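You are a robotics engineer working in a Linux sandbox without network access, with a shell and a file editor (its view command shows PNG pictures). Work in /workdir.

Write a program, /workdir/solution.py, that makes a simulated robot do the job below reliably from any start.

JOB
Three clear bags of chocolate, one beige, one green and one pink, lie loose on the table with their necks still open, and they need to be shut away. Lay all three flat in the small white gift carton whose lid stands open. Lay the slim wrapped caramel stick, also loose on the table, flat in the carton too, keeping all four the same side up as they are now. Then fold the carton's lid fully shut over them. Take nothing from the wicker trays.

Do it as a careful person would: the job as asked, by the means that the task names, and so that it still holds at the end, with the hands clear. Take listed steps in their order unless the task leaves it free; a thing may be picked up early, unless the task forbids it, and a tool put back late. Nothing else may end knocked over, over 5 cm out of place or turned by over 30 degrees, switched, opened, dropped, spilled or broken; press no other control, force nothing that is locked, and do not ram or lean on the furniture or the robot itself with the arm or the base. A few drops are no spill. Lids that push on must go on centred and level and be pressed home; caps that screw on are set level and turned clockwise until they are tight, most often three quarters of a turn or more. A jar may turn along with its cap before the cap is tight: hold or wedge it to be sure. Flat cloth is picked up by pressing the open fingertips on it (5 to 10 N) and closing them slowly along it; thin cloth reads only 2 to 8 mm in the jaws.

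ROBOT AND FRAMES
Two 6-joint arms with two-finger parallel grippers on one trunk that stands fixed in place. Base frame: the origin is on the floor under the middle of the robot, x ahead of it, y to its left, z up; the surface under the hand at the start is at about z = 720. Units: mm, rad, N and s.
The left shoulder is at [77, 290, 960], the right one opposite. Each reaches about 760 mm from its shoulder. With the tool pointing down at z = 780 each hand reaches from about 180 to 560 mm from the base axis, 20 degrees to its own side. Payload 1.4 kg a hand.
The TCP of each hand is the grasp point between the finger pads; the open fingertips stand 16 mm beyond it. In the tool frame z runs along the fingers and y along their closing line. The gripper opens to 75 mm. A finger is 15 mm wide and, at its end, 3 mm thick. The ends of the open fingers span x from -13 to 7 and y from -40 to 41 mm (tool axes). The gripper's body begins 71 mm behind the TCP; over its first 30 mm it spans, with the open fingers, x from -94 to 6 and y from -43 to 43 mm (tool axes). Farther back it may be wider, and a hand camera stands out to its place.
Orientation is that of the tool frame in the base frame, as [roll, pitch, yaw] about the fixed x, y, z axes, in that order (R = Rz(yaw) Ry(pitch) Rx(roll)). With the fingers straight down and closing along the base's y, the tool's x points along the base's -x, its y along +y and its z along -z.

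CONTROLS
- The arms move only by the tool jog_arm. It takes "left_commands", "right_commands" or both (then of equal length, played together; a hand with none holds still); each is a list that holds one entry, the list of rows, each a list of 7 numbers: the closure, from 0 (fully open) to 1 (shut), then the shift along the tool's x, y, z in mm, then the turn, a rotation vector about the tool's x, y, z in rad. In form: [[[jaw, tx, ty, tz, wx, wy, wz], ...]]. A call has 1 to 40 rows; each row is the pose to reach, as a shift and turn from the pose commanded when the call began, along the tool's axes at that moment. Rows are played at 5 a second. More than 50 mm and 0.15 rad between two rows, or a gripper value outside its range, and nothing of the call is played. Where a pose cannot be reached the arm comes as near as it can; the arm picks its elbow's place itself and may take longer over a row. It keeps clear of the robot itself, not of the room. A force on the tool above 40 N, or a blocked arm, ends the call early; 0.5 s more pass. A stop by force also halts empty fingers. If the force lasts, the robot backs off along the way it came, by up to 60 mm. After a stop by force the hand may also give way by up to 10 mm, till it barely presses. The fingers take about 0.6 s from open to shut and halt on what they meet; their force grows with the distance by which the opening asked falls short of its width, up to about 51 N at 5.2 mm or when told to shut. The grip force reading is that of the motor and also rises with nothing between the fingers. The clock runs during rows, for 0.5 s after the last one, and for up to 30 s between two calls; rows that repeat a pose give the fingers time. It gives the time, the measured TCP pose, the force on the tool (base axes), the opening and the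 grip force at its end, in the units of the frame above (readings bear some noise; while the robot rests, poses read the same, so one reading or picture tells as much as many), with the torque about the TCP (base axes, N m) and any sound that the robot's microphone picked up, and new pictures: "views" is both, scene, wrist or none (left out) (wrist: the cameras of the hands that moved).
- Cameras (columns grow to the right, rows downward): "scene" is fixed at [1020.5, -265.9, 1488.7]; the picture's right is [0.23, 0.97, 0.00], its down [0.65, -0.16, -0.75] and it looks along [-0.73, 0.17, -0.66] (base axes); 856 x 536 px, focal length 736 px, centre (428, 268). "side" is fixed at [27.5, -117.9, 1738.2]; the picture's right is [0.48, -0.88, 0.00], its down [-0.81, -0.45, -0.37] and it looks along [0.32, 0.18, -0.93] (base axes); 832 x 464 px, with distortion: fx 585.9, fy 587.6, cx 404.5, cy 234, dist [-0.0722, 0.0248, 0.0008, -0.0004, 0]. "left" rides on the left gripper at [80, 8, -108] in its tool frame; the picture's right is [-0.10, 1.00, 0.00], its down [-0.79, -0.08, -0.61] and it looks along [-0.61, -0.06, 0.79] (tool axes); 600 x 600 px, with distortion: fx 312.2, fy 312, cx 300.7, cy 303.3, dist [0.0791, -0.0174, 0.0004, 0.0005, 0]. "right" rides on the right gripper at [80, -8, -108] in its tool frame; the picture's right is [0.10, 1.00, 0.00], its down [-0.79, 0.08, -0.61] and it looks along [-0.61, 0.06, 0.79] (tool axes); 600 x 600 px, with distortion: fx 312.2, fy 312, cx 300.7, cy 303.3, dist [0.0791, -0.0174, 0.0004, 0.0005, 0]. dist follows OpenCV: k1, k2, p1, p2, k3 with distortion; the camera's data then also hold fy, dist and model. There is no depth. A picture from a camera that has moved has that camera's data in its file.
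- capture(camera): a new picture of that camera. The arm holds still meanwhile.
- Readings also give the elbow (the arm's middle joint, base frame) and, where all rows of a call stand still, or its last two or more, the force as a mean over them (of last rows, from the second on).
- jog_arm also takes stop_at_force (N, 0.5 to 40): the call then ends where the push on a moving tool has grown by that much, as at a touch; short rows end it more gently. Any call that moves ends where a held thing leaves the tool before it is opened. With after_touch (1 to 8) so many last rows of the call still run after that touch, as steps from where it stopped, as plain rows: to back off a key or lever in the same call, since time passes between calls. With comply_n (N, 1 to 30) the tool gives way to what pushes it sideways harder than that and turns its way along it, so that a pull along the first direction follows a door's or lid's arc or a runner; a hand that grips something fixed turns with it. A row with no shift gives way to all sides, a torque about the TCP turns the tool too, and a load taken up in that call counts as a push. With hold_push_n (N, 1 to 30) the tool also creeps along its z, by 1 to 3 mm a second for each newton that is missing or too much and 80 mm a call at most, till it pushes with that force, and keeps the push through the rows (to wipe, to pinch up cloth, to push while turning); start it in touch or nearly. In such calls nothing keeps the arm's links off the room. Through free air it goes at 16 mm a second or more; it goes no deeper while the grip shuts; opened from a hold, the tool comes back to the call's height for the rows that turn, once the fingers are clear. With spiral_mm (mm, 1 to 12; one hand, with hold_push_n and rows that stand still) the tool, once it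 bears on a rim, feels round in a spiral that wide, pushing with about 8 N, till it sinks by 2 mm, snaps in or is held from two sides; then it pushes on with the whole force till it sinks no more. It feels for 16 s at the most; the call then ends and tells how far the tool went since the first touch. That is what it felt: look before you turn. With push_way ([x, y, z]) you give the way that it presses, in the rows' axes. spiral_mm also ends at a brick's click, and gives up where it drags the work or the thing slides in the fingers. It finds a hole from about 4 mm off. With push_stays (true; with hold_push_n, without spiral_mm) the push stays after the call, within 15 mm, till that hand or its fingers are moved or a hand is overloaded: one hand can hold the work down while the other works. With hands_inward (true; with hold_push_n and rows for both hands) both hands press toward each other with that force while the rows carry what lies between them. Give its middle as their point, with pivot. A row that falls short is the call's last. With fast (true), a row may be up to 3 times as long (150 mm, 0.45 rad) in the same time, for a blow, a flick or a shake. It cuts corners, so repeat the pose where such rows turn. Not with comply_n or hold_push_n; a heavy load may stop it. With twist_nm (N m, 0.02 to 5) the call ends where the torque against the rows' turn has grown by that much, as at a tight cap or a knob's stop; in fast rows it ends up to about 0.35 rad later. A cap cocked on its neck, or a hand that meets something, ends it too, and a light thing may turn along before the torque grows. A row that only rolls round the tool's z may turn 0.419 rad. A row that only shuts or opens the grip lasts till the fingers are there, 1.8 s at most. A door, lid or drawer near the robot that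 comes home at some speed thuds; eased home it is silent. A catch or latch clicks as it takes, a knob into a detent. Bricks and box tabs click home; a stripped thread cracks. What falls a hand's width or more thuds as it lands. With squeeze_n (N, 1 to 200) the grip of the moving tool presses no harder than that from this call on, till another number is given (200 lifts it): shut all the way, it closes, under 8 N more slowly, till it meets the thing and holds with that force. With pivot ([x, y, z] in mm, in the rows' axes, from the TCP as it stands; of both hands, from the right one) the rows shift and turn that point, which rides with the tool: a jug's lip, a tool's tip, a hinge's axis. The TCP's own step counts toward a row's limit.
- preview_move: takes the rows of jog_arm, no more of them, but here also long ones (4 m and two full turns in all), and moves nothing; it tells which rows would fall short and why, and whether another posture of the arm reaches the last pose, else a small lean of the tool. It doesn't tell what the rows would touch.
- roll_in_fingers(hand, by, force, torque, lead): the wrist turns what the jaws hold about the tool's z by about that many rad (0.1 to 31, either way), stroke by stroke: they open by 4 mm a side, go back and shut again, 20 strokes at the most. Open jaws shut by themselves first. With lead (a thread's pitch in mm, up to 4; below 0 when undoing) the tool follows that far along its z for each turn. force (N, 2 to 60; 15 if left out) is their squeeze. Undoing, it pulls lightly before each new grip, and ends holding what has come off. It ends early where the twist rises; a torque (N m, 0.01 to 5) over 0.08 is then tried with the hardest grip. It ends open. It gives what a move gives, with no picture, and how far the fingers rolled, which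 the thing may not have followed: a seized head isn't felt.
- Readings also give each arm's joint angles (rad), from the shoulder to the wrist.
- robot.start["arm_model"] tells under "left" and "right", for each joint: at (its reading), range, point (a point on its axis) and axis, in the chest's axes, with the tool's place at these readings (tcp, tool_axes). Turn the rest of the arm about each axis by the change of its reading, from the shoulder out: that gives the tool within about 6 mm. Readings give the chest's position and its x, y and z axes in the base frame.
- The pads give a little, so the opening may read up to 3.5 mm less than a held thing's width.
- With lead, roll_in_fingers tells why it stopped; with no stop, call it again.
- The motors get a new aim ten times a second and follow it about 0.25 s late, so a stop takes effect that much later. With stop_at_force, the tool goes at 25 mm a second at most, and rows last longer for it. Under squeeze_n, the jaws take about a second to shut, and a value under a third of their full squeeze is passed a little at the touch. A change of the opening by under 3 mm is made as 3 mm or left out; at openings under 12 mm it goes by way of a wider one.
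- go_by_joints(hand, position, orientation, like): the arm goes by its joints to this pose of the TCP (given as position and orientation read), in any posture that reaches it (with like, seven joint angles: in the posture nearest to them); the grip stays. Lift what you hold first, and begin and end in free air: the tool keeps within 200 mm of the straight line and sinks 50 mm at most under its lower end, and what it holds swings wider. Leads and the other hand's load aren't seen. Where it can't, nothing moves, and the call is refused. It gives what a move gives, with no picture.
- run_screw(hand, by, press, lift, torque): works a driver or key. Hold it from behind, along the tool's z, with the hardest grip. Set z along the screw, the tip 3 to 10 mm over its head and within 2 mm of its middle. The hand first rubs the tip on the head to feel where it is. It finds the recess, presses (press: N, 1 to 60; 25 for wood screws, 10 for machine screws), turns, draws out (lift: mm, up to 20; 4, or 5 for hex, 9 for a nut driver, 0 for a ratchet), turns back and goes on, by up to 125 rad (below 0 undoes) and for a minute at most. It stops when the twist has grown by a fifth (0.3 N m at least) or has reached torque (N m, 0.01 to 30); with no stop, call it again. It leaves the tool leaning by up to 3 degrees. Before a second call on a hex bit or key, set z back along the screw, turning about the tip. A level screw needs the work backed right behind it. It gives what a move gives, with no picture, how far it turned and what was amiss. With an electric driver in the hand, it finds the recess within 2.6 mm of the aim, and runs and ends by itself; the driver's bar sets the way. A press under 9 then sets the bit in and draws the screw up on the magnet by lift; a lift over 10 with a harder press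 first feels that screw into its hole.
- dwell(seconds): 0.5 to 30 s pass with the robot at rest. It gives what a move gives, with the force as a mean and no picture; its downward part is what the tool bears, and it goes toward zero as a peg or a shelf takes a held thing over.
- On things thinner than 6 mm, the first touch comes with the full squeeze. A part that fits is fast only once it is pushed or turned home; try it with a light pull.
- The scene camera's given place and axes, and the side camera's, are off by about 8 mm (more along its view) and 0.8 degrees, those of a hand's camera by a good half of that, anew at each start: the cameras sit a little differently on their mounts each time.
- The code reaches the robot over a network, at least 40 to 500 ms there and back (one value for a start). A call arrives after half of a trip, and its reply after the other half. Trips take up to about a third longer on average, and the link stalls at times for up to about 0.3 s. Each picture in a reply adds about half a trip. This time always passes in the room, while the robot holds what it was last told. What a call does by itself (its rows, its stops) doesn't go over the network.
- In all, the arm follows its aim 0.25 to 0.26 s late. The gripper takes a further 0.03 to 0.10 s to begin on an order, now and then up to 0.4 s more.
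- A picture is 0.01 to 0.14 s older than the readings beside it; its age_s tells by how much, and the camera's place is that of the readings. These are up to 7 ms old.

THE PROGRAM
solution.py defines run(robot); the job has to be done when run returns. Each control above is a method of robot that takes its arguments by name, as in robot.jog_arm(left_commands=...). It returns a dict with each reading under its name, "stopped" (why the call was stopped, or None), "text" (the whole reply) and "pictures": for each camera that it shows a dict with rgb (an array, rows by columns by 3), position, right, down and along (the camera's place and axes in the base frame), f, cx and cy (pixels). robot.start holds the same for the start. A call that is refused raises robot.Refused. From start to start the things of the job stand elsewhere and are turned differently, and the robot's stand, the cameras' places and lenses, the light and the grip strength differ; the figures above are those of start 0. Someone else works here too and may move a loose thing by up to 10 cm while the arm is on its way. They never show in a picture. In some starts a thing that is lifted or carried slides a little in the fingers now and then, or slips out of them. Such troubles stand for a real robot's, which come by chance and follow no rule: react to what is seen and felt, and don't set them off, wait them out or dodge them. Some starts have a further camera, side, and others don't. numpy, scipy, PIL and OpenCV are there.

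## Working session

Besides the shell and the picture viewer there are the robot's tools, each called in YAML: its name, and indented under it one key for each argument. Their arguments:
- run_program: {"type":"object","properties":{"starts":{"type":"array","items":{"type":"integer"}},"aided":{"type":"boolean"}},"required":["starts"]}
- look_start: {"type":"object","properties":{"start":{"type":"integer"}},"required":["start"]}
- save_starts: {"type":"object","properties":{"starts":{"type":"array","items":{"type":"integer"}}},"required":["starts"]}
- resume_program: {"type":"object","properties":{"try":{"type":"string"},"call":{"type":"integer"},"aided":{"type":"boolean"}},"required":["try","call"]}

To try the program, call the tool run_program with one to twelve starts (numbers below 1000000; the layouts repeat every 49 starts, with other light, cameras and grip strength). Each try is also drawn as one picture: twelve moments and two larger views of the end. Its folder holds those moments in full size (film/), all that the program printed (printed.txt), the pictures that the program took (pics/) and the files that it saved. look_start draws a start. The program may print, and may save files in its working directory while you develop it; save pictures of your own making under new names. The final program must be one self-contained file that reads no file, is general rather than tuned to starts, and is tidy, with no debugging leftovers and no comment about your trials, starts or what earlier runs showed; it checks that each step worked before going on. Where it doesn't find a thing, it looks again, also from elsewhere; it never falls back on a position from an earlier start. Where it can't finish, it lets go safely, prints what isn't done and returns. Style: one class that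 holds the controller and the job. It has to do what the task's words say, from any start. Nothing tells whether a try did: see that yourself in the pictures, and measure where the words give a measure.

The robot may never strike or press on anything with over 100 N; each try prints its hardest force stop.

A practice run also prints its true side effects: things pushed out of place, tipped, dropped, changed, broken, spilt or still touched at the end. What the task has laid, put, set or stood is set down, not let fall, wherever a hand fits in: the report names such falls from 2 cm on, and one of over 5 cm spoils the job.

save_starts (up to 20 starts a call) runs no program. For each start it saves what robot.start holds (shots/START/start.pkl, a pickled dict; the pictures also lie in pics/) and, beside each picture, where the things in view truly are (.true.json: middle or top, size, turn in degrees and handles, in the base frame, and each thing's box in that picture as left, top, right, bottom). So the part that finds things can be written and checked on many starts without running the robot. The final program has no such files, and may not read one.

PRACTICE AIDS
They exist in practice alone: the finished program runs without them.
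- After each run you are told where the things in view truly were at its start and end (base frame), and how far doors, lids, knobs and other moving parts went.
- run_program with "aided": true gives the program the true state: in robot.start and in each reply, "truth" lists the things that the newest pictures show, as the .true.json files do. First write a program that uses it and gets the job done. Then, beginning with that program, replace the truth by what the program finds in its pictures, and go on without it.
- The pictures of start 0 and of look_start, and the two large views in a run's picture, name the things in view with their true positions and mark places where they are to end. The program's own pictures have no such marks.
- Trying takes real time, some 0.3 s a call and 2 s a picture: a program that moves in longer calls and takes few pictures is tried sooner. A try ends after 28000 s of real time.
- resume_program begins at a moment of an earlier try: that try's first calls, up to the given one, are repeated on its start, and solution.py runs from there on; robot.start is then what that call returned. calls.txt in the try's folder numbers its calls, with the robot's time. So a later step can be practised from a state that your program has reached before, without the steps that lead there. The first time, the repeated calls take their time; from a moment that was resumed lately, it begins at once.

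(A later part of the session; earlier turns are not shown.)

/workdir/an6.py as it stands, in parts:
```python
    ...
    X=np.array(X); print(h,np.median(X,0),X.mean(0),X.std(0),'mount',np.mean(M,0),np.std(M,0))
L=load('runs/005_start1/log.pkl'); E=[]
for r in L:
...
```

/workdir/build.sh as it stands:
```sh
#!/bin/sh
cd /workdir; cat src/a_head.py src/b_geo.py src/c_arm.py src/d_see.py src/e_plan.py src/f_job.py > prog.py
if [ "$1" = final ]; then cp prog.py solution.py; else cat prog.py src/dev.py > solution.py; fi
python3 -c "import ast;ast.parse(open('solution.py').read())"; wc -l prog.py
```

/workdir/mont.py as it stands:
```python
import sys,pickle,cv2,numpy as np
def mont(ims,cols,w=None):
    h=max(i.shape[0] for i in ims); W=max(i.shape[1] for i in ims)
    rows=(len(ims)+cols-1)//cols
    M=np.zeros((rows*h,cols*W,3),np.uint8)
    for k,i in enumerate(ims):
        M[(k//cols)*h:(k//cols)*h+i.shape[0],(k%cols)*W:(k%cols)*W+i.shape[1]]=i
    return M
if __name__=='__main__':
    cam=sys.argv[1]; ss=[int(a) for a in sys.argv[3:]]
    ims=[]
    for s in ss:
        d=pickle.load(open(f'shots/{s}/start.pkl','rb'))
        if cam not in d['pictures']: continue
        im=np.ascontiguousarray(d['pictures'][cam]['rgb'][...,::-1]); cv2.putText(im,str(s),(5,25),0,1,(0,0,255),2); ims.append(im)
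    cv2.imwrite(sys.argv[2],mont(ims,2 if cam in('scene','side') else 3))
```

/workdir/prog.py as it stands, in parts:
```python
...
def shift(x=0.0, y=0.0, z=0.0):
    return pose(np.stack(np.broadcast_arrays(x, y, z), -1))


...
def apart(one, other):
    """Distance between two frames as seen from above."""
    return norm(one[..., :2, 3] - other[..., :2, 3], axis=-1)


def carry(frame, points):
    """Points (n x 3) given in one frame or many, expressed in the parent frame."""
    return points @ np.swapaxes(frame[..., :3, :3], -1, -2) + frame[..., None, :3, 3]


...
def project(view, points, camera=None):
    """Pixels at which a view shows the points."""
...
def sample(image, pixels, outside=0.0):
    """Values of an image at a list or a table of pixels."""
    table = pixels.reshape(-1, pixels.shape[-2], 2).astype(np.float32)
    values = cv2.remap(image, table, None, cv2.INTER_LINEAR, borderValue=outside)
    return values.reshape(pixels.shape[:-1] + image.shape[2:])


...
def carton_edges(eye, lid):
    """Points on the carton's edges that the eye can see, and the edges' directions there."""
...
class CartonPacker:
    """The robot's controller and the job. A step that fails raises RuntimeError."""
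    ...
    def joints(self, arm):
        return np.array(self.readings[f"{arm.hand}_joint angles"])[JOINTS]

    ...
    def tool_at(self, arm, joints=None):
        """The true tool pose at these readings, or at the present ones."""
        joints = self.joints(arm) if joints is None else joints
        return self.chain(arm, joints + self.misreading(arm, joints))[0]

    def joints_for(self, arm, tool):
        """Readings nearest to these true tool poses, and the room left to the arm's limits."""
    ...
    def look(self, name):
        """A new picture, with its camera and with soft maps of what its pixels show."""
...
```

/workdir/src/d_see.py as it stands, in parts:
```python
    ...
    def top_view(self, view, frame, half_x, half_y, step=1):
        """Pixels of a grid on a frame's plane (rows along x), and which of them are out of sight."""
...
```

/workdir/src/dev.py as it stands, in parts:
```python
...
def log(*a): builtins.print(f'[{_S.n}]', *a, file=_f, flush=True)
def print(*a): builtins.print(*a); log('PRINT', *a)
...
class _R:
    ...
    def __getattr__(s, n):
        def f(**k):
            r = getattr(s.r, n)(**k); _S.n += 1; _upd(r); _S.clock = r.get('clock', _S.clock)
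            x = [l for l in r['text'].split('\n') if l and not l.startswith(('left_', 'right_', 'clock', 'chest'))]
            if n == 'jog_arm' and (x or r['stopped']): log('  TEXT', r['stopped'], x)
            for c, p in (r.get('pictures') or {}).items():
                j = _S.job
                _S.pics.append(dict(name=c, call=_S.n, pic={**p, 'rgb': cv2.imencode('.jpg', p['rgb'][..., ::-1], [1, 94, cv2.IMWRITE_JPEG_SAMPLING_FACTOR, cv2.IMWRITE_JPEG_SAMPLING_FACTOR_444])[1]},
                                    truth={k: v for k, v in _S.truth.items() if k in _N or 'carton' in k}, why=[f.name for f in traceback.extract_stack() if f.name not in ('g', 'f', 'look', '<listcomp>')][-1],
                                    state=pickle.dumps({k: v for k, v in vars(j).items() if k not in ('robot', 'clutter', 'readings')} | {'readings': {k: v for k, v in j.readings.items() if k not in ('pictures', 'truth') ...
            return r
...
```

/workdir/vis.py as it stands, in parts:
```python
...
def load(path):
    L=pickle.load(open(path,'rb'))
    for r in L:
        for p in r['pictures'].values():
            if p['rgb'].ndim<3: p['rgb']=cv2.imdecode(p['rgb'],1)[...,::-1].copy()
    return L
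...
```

```bash
cd /workdir && cat runs/008_start0/out.txt | cut -c1-210 | awk '!/TEXT/ || !seen[substr($0,index($0,"TEXT"),60)]++'
```

```text
[1]   TEXT None ["left joints allow a turn about the tool's z of: [1.571, -2.618]"]
[2]   TEXT None ["right joints allow a turn about the tool's z of: [2.618, -1.745]"]
[4] search_carton [328.   33.9 719.9]/-52.3 met161 share0.96 ERR [-3.3  3.8 -0.1]/-0.3
[6] fit_carton p2 left met80 share0.73 lid128.6 ERR [-8.6 -6.9  0.3]/-178.7
[8]   TEXT None ["left hand out of reach, approached as far as the arm can: row 26 (row 26: the arm would meet the robot's body; short by 3.0 mm and 0.035 rad)", "left joints allow a turn about the tool's z of:
[18] fit_arm left n6 miss[0.2 0.8 0.9 0.5 0.9 0.3] off[ 0.  -1.3 -0.1 -0.9  0.2 -3.5] sag[ 0.   2.   1.   9.4 11.5  0. ] m[0.6 0.2 3.8] ERR [-0.5  3.1  0. ]/-0.8
[21] fit_carton p8 right met64 share0.56 lid122.1 ERR [ 25.3 -12.2   0.3]/178.0
[32] fit_arm right n6 miss[1.3 1.6 1.5 0.7 1.6 1.2] off[-0.  -1.1  0.7 -3.8 -0.4 -2. ] sag[0.  1.8 1.  3.9 9.1 0. ] m[0.6 3.8 3.7] ERR [5.5 5.1 0. ]/-0.2
[35] fit_carton p14 scene met151 share0.96 lid119.5 ERR [-5.5 -2.2 -9.5]/0.5
[36] fit_carton p15 side met161 share0.96 lid120.7 ERR [-3.3  3.8 -0.1]/-0.3
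[40] track_carton [334.4  27.8 720. ]/-52.1 lid120.7 ERR [5.5 5.1 0. ]/-0.1
[40] note_packets p19 bag scene 2.58 [ 336. -225.] | bag scene 2.40 [369. 200.] | car scene 2.26 [599. 211.] | bag scene 2.19 [ 460. -146.]
[40] attempt prepare True clock138.6 real182 cpu21
[44] track_carton [334.4  27.8 720. ]/-52.2 lid120.7 ERR [5.5 5.1 0. ]/-0.2
[44] note_packets p23 bag scene 2.57 [ 336. -225.] | bag scene 2.41 [369. 200.] | car scene 2.27 [599. 211.] | bag scene 2.18 [ 460. -146.]
[44] plan_grip 0.0 right p7 s0 l0 a-12 w70 
[46] fit_packet p24 refind o0.55 s0.81 lead0.37 rosy-0.14 moved[6.8 7.2 0. ]/1.5 ERR matcha [-1.6 -6.4  0. ]/2.0 sz8 tilt0
[46] plan_grip 0.0 right p7 s0 l0 a-12 w70 
[49] fit_packet p25 refind o0.57 s0.86 lead0.49 rosy-0.15 moved[0. 0. 0.]/-1.5 ERR matcha [-1.6 -6.4  0. ]/0.5 sz8 tilt0
[52] lower h-1.6 d[0.9 0.4] rot[ 0.1 -0.   0.2] F[-0.8, -0.9, 2.7]
[53] set_jaw w42.0
[55] fit_packet p26 pick o0.43 s0.60 lead0.00 rosy-0.14 moved[-6.  -1.2  0. ]/1.5 ERR matcha [-7.9 -9.2 -2.2]/0.8 sz8 tilt0
[58] fit_carton p27 right met29 share0.85 lid120.7 ERR [ 5.4  3.7 -0.1]/0.1
[58] fit_packet p27 lay o0.07 s0.69 lead0.00 rosy-0.16 moved[ 3.9 -1.2  0. ]/-3.0 ERR matcha [-5.4  3.4 -3.5]/-1.4 sz8 tilt1
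[65] lower h-2.6 d[0.6 0.7] rot[-0.2 -0.2 -0.4] F[0.1, -1.7, 4.4]
[69] fit_packet p28 lay o0.00 s0.90 lead0.00 rosy-0.17 moved[3.8 4.2 0. ]/3.0 ERR matcha [-0.7  5.6  0. ]/0.4 sz8 tilt0
[69] attempt pack True clock199.3 real282 cpu32
[76] track_carton [332.5  30.9 720. ]/-51.9 lid120.9 ERR [5.5 5.2 0. ]/0.1
[76] note_packets p32 bag scene 2.41 [369. 200.] | car scene 2.27 [599. 211.] | bag scene 2.17 [ 460. -146.]
[76] plan_grip 0.0 left p7 s0 l0 a-12 w70 
[78] fit_packet p33 refind o0.66 s0.87 lead0.50 rosy0.18 moved[-13.7  10.4   0. ]/-1.5 ERR strawberry [1.2 0.3 0. ]/-2.0 sz8 tilt0
[78] plan_grip 0.0 left p7 s0 l0 a-12 w70 
[81] fit_packet p34 refind o0.70 s0.83 lead0.47 rosy0.19 moved[0. 1. 0.]/0.0 ERR strawberry [1.3 1.3 0. ]/-2.0 sz8 tilt0
[84] lower h0.9 d[-0.1  0.5] rot[-0.  -0.   0.1] F[2.6, -1.0, 3.7]
[85] set_jaw w42.4
[87] fit_packet p35 pick o0.51 s0.76 lead0.00 rosy0.19 moved[-1.  2. -0.]/0.0 ERR strawberry [0.8 4.  1.1]/-1.1 sz8 tilt0
[89] fit_carton p36 left met66 share0.94 lid121.3 ERR [-0.5  1.4 -0.1]/-1.0
[89] fit_packet p36 lay o0.21 s0.73 lead0.00 rosy0.19 moved[ 0.1 -5.   0. ]/1.5 ERR strawberry [-0.1 -2.2  1.7]/-0.4 sz8 tilt1
[96] lower h0.2 d[-0.5  0. ] rot[-0.1  0.1  0.1] F[-2.0, 1.9, 1.4]
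[100] fit_packet p37 lay o0.00 s0.98 lead0.00 rosy0.19 moved[3.1 3.9 0. ]/-1.5 ERR strawberry [ 1.9  1.2 -0.5]/-0.5 sz8 tilt0
[100] attempt pack True clock253.1 real368 cpu43
[107] track_carton [332.5  30.8 720. ]/-51.8 lid121.1 ERR [5.5 5.2 0. ]/0.2
[107] note_packets p41 car scene 2.28 [599. 211.] | bag scene 2.18 [ 460. -146.]
[107] plan_grip 0.0 right p7 s0 l0 a-12 w70 
[109] fit_packet p42 refind o0.71 s0.67 lead0.43 rosy-0.03 moved[-4.  7.  0.]/-0.0 ERR almond [ 4.3 -3.9  0. ]/1.0 sz8 tilt0
[109] plan_grip 0.0 right p7 s0 l0 a-12 w70 
[112] fit_packet p43 refind o0.66 s0.65 lead0.36 rosy0.03 moved[-1. -1.  0.]/-1.5 ERR almond [ 3.3 -4.9  0. ]/-0.5 sz8 tilt0
[116] lower h-4.6 d[-3.1 -2.2] rot[-1.   1.1  0. ] F[-7.5, -1.6, 4.4]
[117] set_jaw w42.4
[119] fit_packet p44 pick o0.39 s0.45 lead0.00 rosy0.03 moved[3. 1. 0.]/0.0 ERR almond [ 3.1 -4.7 -5.7]/-1.3 sz8 tilt0
[121] fit_carton p45 right met55 share0.81 lid139.0 ERR [ 6.3  2.6 -0.7]/-0.1
[121] fit_packet p45 lay o0.06 s0.56 lead0.00 rosy0.02 moved[ 3. -2.  0.]/0.0 ERR almond [ 6.2 -8.2 -3.6]/-0.7 sz8 tilt2
[126] slide miss[-1.2  1.9 -0.9]
[128] lower h-1.2 d[ 1.7 -1.2] rot[ 0.3  0.  -0. ] F[-3.7, -3.9, 1.3]
[132] fit_packet p46 lay o0.00 s0.82 lead0.00 rosy0.03 moved[-1.  1.  0.]/0.0 ERR almond [ 4.2 -6.9  0. ]/-1.1 sz8 tilt0
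[132] attempt pack True clock308.7 real454 cpu53
[139] fit_carton p50 scene met117 share0.75 lid138.6 ERR [ 8.7  6.6 -6. ]/-0.3
[139] fit_carton p50 side met114 share0.75 lid132.4 ERR [ 6.4  5.6 -0.2]/0.2
[139] track_carton [335.6  29.2 720. ]/-52.3 lid138.6 ERR [8.7 6.6 0. ]/-0.3
[139] note_packets p50 car scene 2.26 [599. 211.]
[139] plan_grip 0.4 left p30 s0 l0 a-12 w54 
[141] fit_packet p51 refind o0.36 s0.65 lead0.00 rosy0.09 moved[-13.9   3.4   0. ]/178.5 ERR caramel [-28.7  -0.8   1. ]/178.5 sz7 tilt0
[141] plan_grip 0.2 left p23 s0 l0 a-12 w54 
[144] fit_packet p52 refind o0.40 s0.70 lead0.38 rosy0.09 moved[-6.  0.  0.]/-0.0 ERR caramel [-22.7  -1.    1. ]/178.5 sz7 tilt0
[147] PRINT Setback: the left hand stays 9 mm from its aim.
[155] fit_carton p56 scene met111 share0.72 lid138.5 ERR [ 8.3  6.5 -6.5]/-0.3
[155] fit_carton p56 side met135 share0.79 lid130.5 ERR [ 5.5  5.6 -0.2]/0.2
[155] track_carton [332.8  31.2 720. ]/-51.8 lid130.5 ERR [5.5 5.6 0. ]/0.2
[155] note_packets p56 car scene 2.26 [599. 211.]
[155] plan_grip 0.5 left p23 s15 l0 a-12 w61 
[157] fit_packet p57 refind o0.47 s0.74 lead0.06 rosy0.09 moved[17.1  4.6  0. ]/-1.5 ERR caramel [2.3 0.4 1. ]/-1.5 sz7 tilt0
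[157] plan_grip 0.4 left p30 s0 l0 a-12 w54 
[160] fit_packet p58 refind o0.63 s0.58 lead0.17 rosy0.08 moved[ 3. -3.  0.]/0.0 ERR caramel [ 5.2 -2.7  1. ]/-1.5 sz7 tilt0
[164] lower h-2.3 d[-2.  -0.9] rot[ 0.5  0.1 -0. ] F[0.3, 0.6, 1.3]
[165] set_jaw w28.2
[167] fit_packet p59 pick o0.62 s0.54 lead0.00 rosy0.07 moved[1. 0. 0.]/1.5 ERR caramel [ 4.9 -2.4  0.3]/0.7 sz7 tilt0
[169] fit_carton p60 left met39 share0.65 lid130.5 ERR [-1.  -5.1 -0.7]/-1.3
[173] search_carton [335.7  29.2 714. ]/-52.7 met121 share0.94 ERR [ 8.8  6.6 -6. ]/-0.7
[173] fit_packet p64 track_carton o0.01 s0.88 lead0.00 rosy0.08 moved[-4.   0.1  0. ]/-1.5 ERR caramel [ 3.6 -0.2  2.9]/-0.5 sz7 tilt1
[178] slide miss[-2.   0.  -1.8]
[180] lower h0.4 d[-1.6  2.1] rot[ 0.3 -0.4 -0.2] F[2.0, -0.6, -0.6]
[184] fit_packet p65 lay o0.00 s0.84 lead0.00 rosy0.10 moved[-5.  3.  0.]/0.0 ERR caramel [-0.8 -0.2  0.5]/-0.7 sz7 tilt0
[184] attempt pack True clock400.5 real589 cpu72
[191] fit_carton p69 side met132 share0.77 lid130.5 ERR [ 5.5  5.5 -0.1]/0.2
[191] track_carton [335.5  29.2 720. ]/-52.2 lid129.8 ERR [8.7 6.5 0. ]/-0.2
[191] note_packets p69 
[191] plan_fold right x[-1.  -0.   0.1] z[-0.1 -0.  -1. ] at[153.7   0.  123.4]
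[192] set_jaw w0.0
[197] lower h-0.4 d[-0.1  0.2] rot[-0.3  0.   0.2] F[4.2, 2.8, 1.7]
[200] fit_carton p70 right met123 share0.94 lid0.0 ERR [8.3 5.4 3.8]/-0.1
[200] fit_carton p70 right met125 share0.95 lid4.0 ERR [8.4 5.2 4.6]/0.0
[200] fit_carton p70 right met71 share0.65 lid106.6 ERR [8.6 5.  5.1]/0.2
[200] PRINT Setback: the lid stands 4 degrees open.
[206] track_carton [334.8  29.2 720. ]/-52.1 lid0.7 ERR [8.2 6.  0. ]/-0.1
[206] note_packets p74 
[206] plan_fold left x[-0.  -1.  -0.1] z[ 0.   0.1 -1. ] at[-37.4   2.9  78.3]
[207] set_jaw w0.3
[211] lower h1.5 d[ 0.8 -0.6] rot[0.3 0.2 0.1] F[-1.0, 1.4, 4.1]
[214] fit_carton p75 left met124 share0.97 lid0.0 ERR [-0.5  2.6  2.4]/-0.5
[214] fit_carton p75 left met81 share0.86 lid7.9 ERR [ 5.5  2.  -6.5]/-0.6
[214] fit_carton p75 left met81 share0.69 lid76.2 ERR [ 4.9  1.9 -3.2]/-0.4
[214] attempt shut_lid True clock485.3 real695 cpu82
[216] PRINT The job is done.
```

View /workdir/runs/008_start0/film.png

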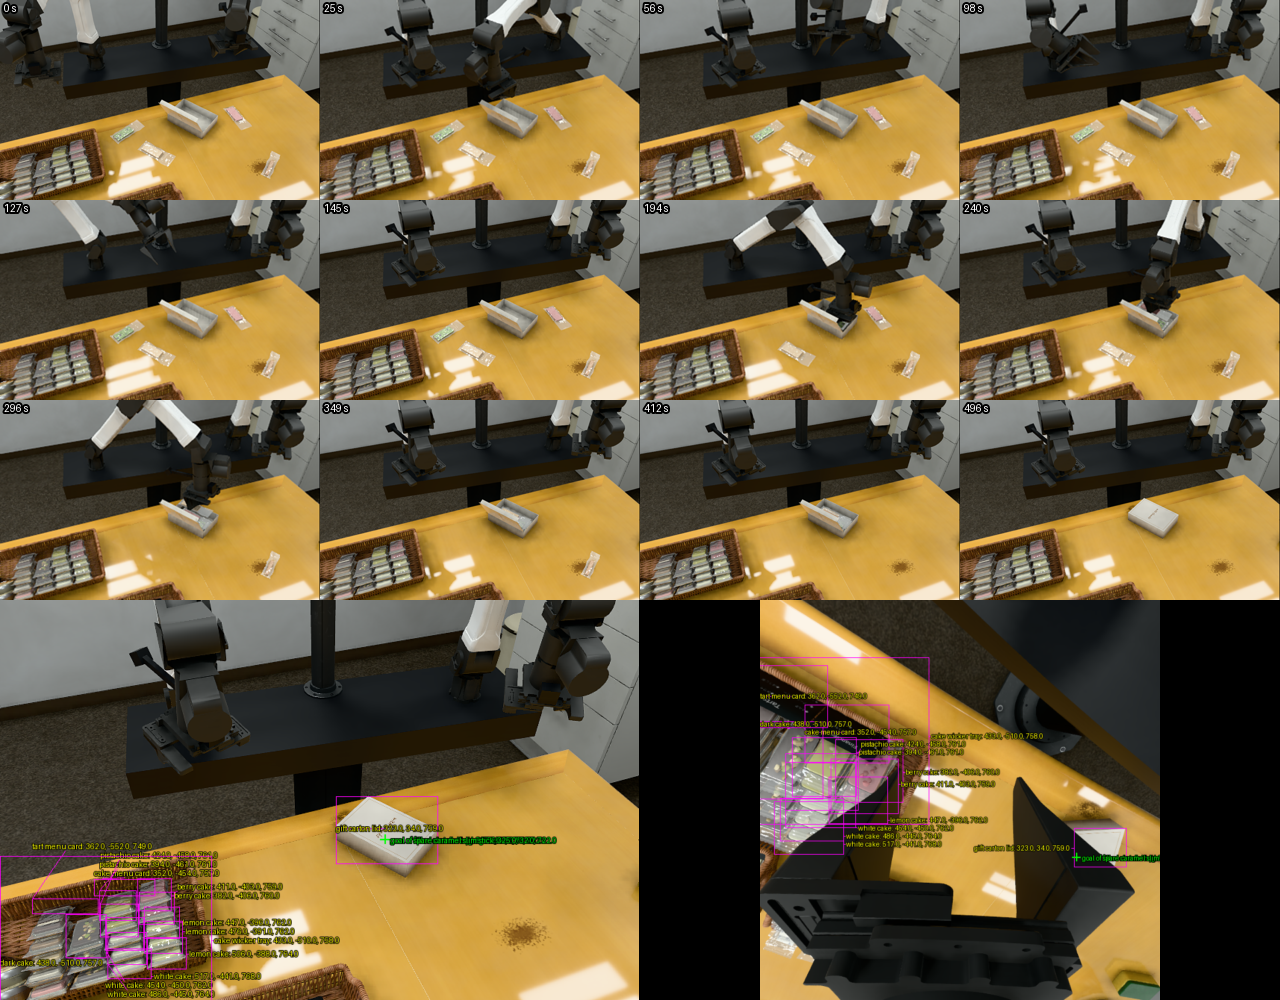

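```bash
cd /workdir
cat > rep.py <<'E'
import sys,pickle,glob,time,os
from mont import mont
exec(open('/workdir/prog.py').read())
np.set_printoptions(precision=2,suppress=True,linewidth=190)
cv2.setNumThreads(1)
_C={}
def LOG(run):
    if run not in _C: _C[run]=pickle.load(open(glob.glob(f'/workdir/runs/*{run}')[-1]+'/log.pkl','rb'))
    return _C[run]
def get(run,i):
    e=LOG(run)['pics'][i]; j=CartonPacker.__new__(CartonPacker); vars(j).update(pickle.loads(e['state'])); j.clutter=LOG(run)['clutter']
    p={**e['pic'],'rgb':cv2.imdecode(e['pic']['rgb'],1)[...,::-1]}; j.robot=Record(capture=lambda camera:{'pictures':{camera:p}})
    return j,j.look(e['name']),e
def draw(j,v,carton=None,packets=()):
    im=np.ascontiguousarray(v.rgb[...,::-1]).astype(np.uint8); c=carton or j.carton
    if c:
        pts,_=carton_edges((inv(c.frame)@v.camera)[:3,3],c.lid)
        for u in project(v,carry(c.frame,pts)): cv2.circle(im,tuple(np.round(u*8).astype(int).tolist()),10,(0,0,255),-1,shift=3)
    for p in packets:
        for m,h,z in((0,p.shape.film,4),(p.shape.sweet_at,p.shape.sweet,p.shape.thick-1)):
            cv2.polylines(im,[np.round(8*project(v,carry(p.frame,np.array([[m+a*h[0],b*h[1],z] for a,b in((1,1),(1,-1),(-1,-1),(-1,1))])))).astype(np.int32)],True,(255,0,0),1,shift=3)
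    return im
if __name__=='__main__':
    ims=[]
    for a in sys.argv[1:]:
        if '_' in a: run=a; continue
        j,v,e=get(run,int(a)); arm=j.arms.get(v.name)
        im=draw(j,v,None,j.loose+([Record(shape=arm.held.shape,frame=j.tool_at(arm)@arm.held.frame)] if arm and arm.held else []))
        im=im[:450] if v.hand else im; k=min(480/im.shape[1],360/im.shape[0]); im=cv2.resize(im,None,fx=k,fy=k,interpolation=cv2.INTER_AREA)
        cv2.putText(im,f"{a} {e['why']}",(4,16),0,.55,(255,0,0),2); ims.append(im)
    cv2.imwrite('/workdir/v/a.png',mont(ims,min(3,len(ims))))
E
grep -c . runs/008_start0/calls.txt; sed -n '44,70p' runs/008_start0/calls.txt | cut -c1-100; grep TEXT runs/008_start0/out.txt | grep -v '\["\(left\|right\) joints allow' | cut -c1-200; python3 rep.py 008_start0 23 25 26 27 28 45 51 60 65
```

```text
216
44 145.6 s capture
45 158.4 s jog_arm
46 158.6 s capture
47 163.3 s jog_arm
48 165.3 s jog_arm
49 165.4 s capture
50 166.7 s jog_arm
51 168.5 s jog_arm
52 169.3 s jog_arm
53 173.0 s jog_arm
54 174.6 s jog_arm
55 174.7 s capture
56 183.8 s jog_arm
57 185.2 s jog_arm
58 185.3 s capture
59 187.3 s jog_arm
60 188.2 s jog_arm
61 189.0 s jog_arm
62 190.4 s jog_arm
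63 192.1 s jog_arm
64 193.1 s jog_arm
65 194.0 s jog_arm
66 195.6 s jog_arm
67 197.7 s jog_arm
68 199.3 s jog_arm
69 199.4 s capture
70 201.1 s jog_arm
[8]   TEXT None ["left hand out of reach, approached as far as the arm can: row 26 (row 26: the arm would meet the robot's body; short by 3.0 mm and 0.035 rad)", "left joints allow a turn about the to
```

View /workdir/v/a.png

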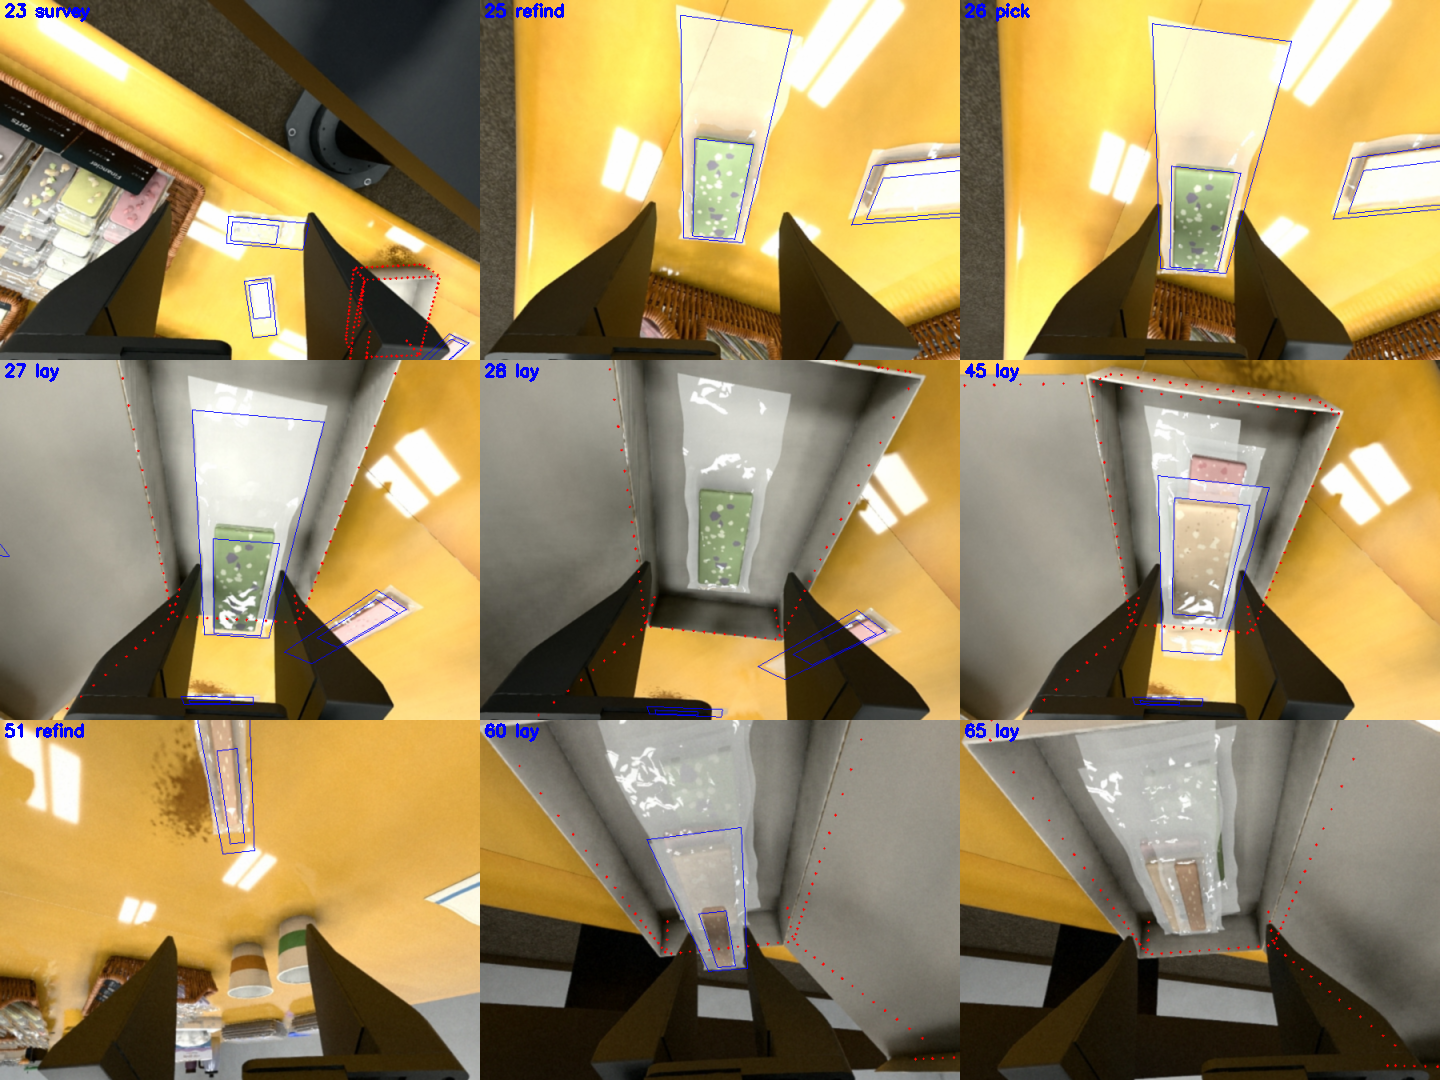

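```bash
cd /workdir && cat > t1.py <<'E'
from rep import *
j,v,e=get('008_start0',52); a=j.arms['left']; print(j.joints(a),j.joints_for(a,j.tool_at(a))[1], j.joints_for(a,shift(z=-13)@j.tool_at(a))[1])
ims=[]
for i in (25,26,27,28,34,35,36,37,43,44,45,46,58,59,60,65):
    j,v,e=get('008_start0',i); a=j.arms[v.name]
    if a.held: f,sh=j.tool_at(a)@a.held.frame,a.held.shape
    elif e['why']=='refind': p=min(j.loose,key=lambda p:apart(p.frame,j.tool_at(a))); f,sh=p.frame,p.shape
    else: p=get('008_start0',i+1)[0].packed[-1]; f,sh=p.frame,p.shape
    px,h=j.top_view(v,f@shift(z=sh.thick-1),80,40,.5); im=sample(v.rgb,px)[...,::-1]*(1-.4*h[...,None]); im=np.ascontiguousarray(im).astype(np.uint8)
    for m,s in((0,sh.film),(sh.sweet_at,sh.sweet)): cv2.rectangle(im,(int(80-2*s[1]),int(160+2*(m-s[0]))),(int(80+2*s[1]),int(160+2*(m+s[0]))),(255,0,0),1)
    cv2.putText(im,str(i),(2,14),0,.5,(0,0,255),2); ims.append(im)
cv2.imwrite('v/a.png',mont(ims,8))
E
python3 t1.py; ls runs/008_start0 runs/008_start0/pics | head -20; du -sh runs/008_start0/*
```

```text
[ 0.14  1.13  0.92  0.79  1.31 -0.62] 0.2058963981787082 0.21396688573029043
runs/008_start0:
calls.txt
film
film.png
log.pkl
out.txt
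pics
printed.txt
solution.py

runs/008_start0/pics:
000_left.json
000_left.png
000_right.json
000_right.png
000_scene.json
000_scene.png
000_side.json
000_side.png
004_scene.json
8.0K	runs/008_start0/calls.txt
3.7M	runs/008_start0/film
1.6M	runs/008_start0/film.png
11M	runs/008_start0/log.pkl
24K	runs/008_start0/out.txt
45M	runs/008_start0/pics
4.0K	runs/008_start0/printed.txt
64K	runs/008_start0/solution.py
```

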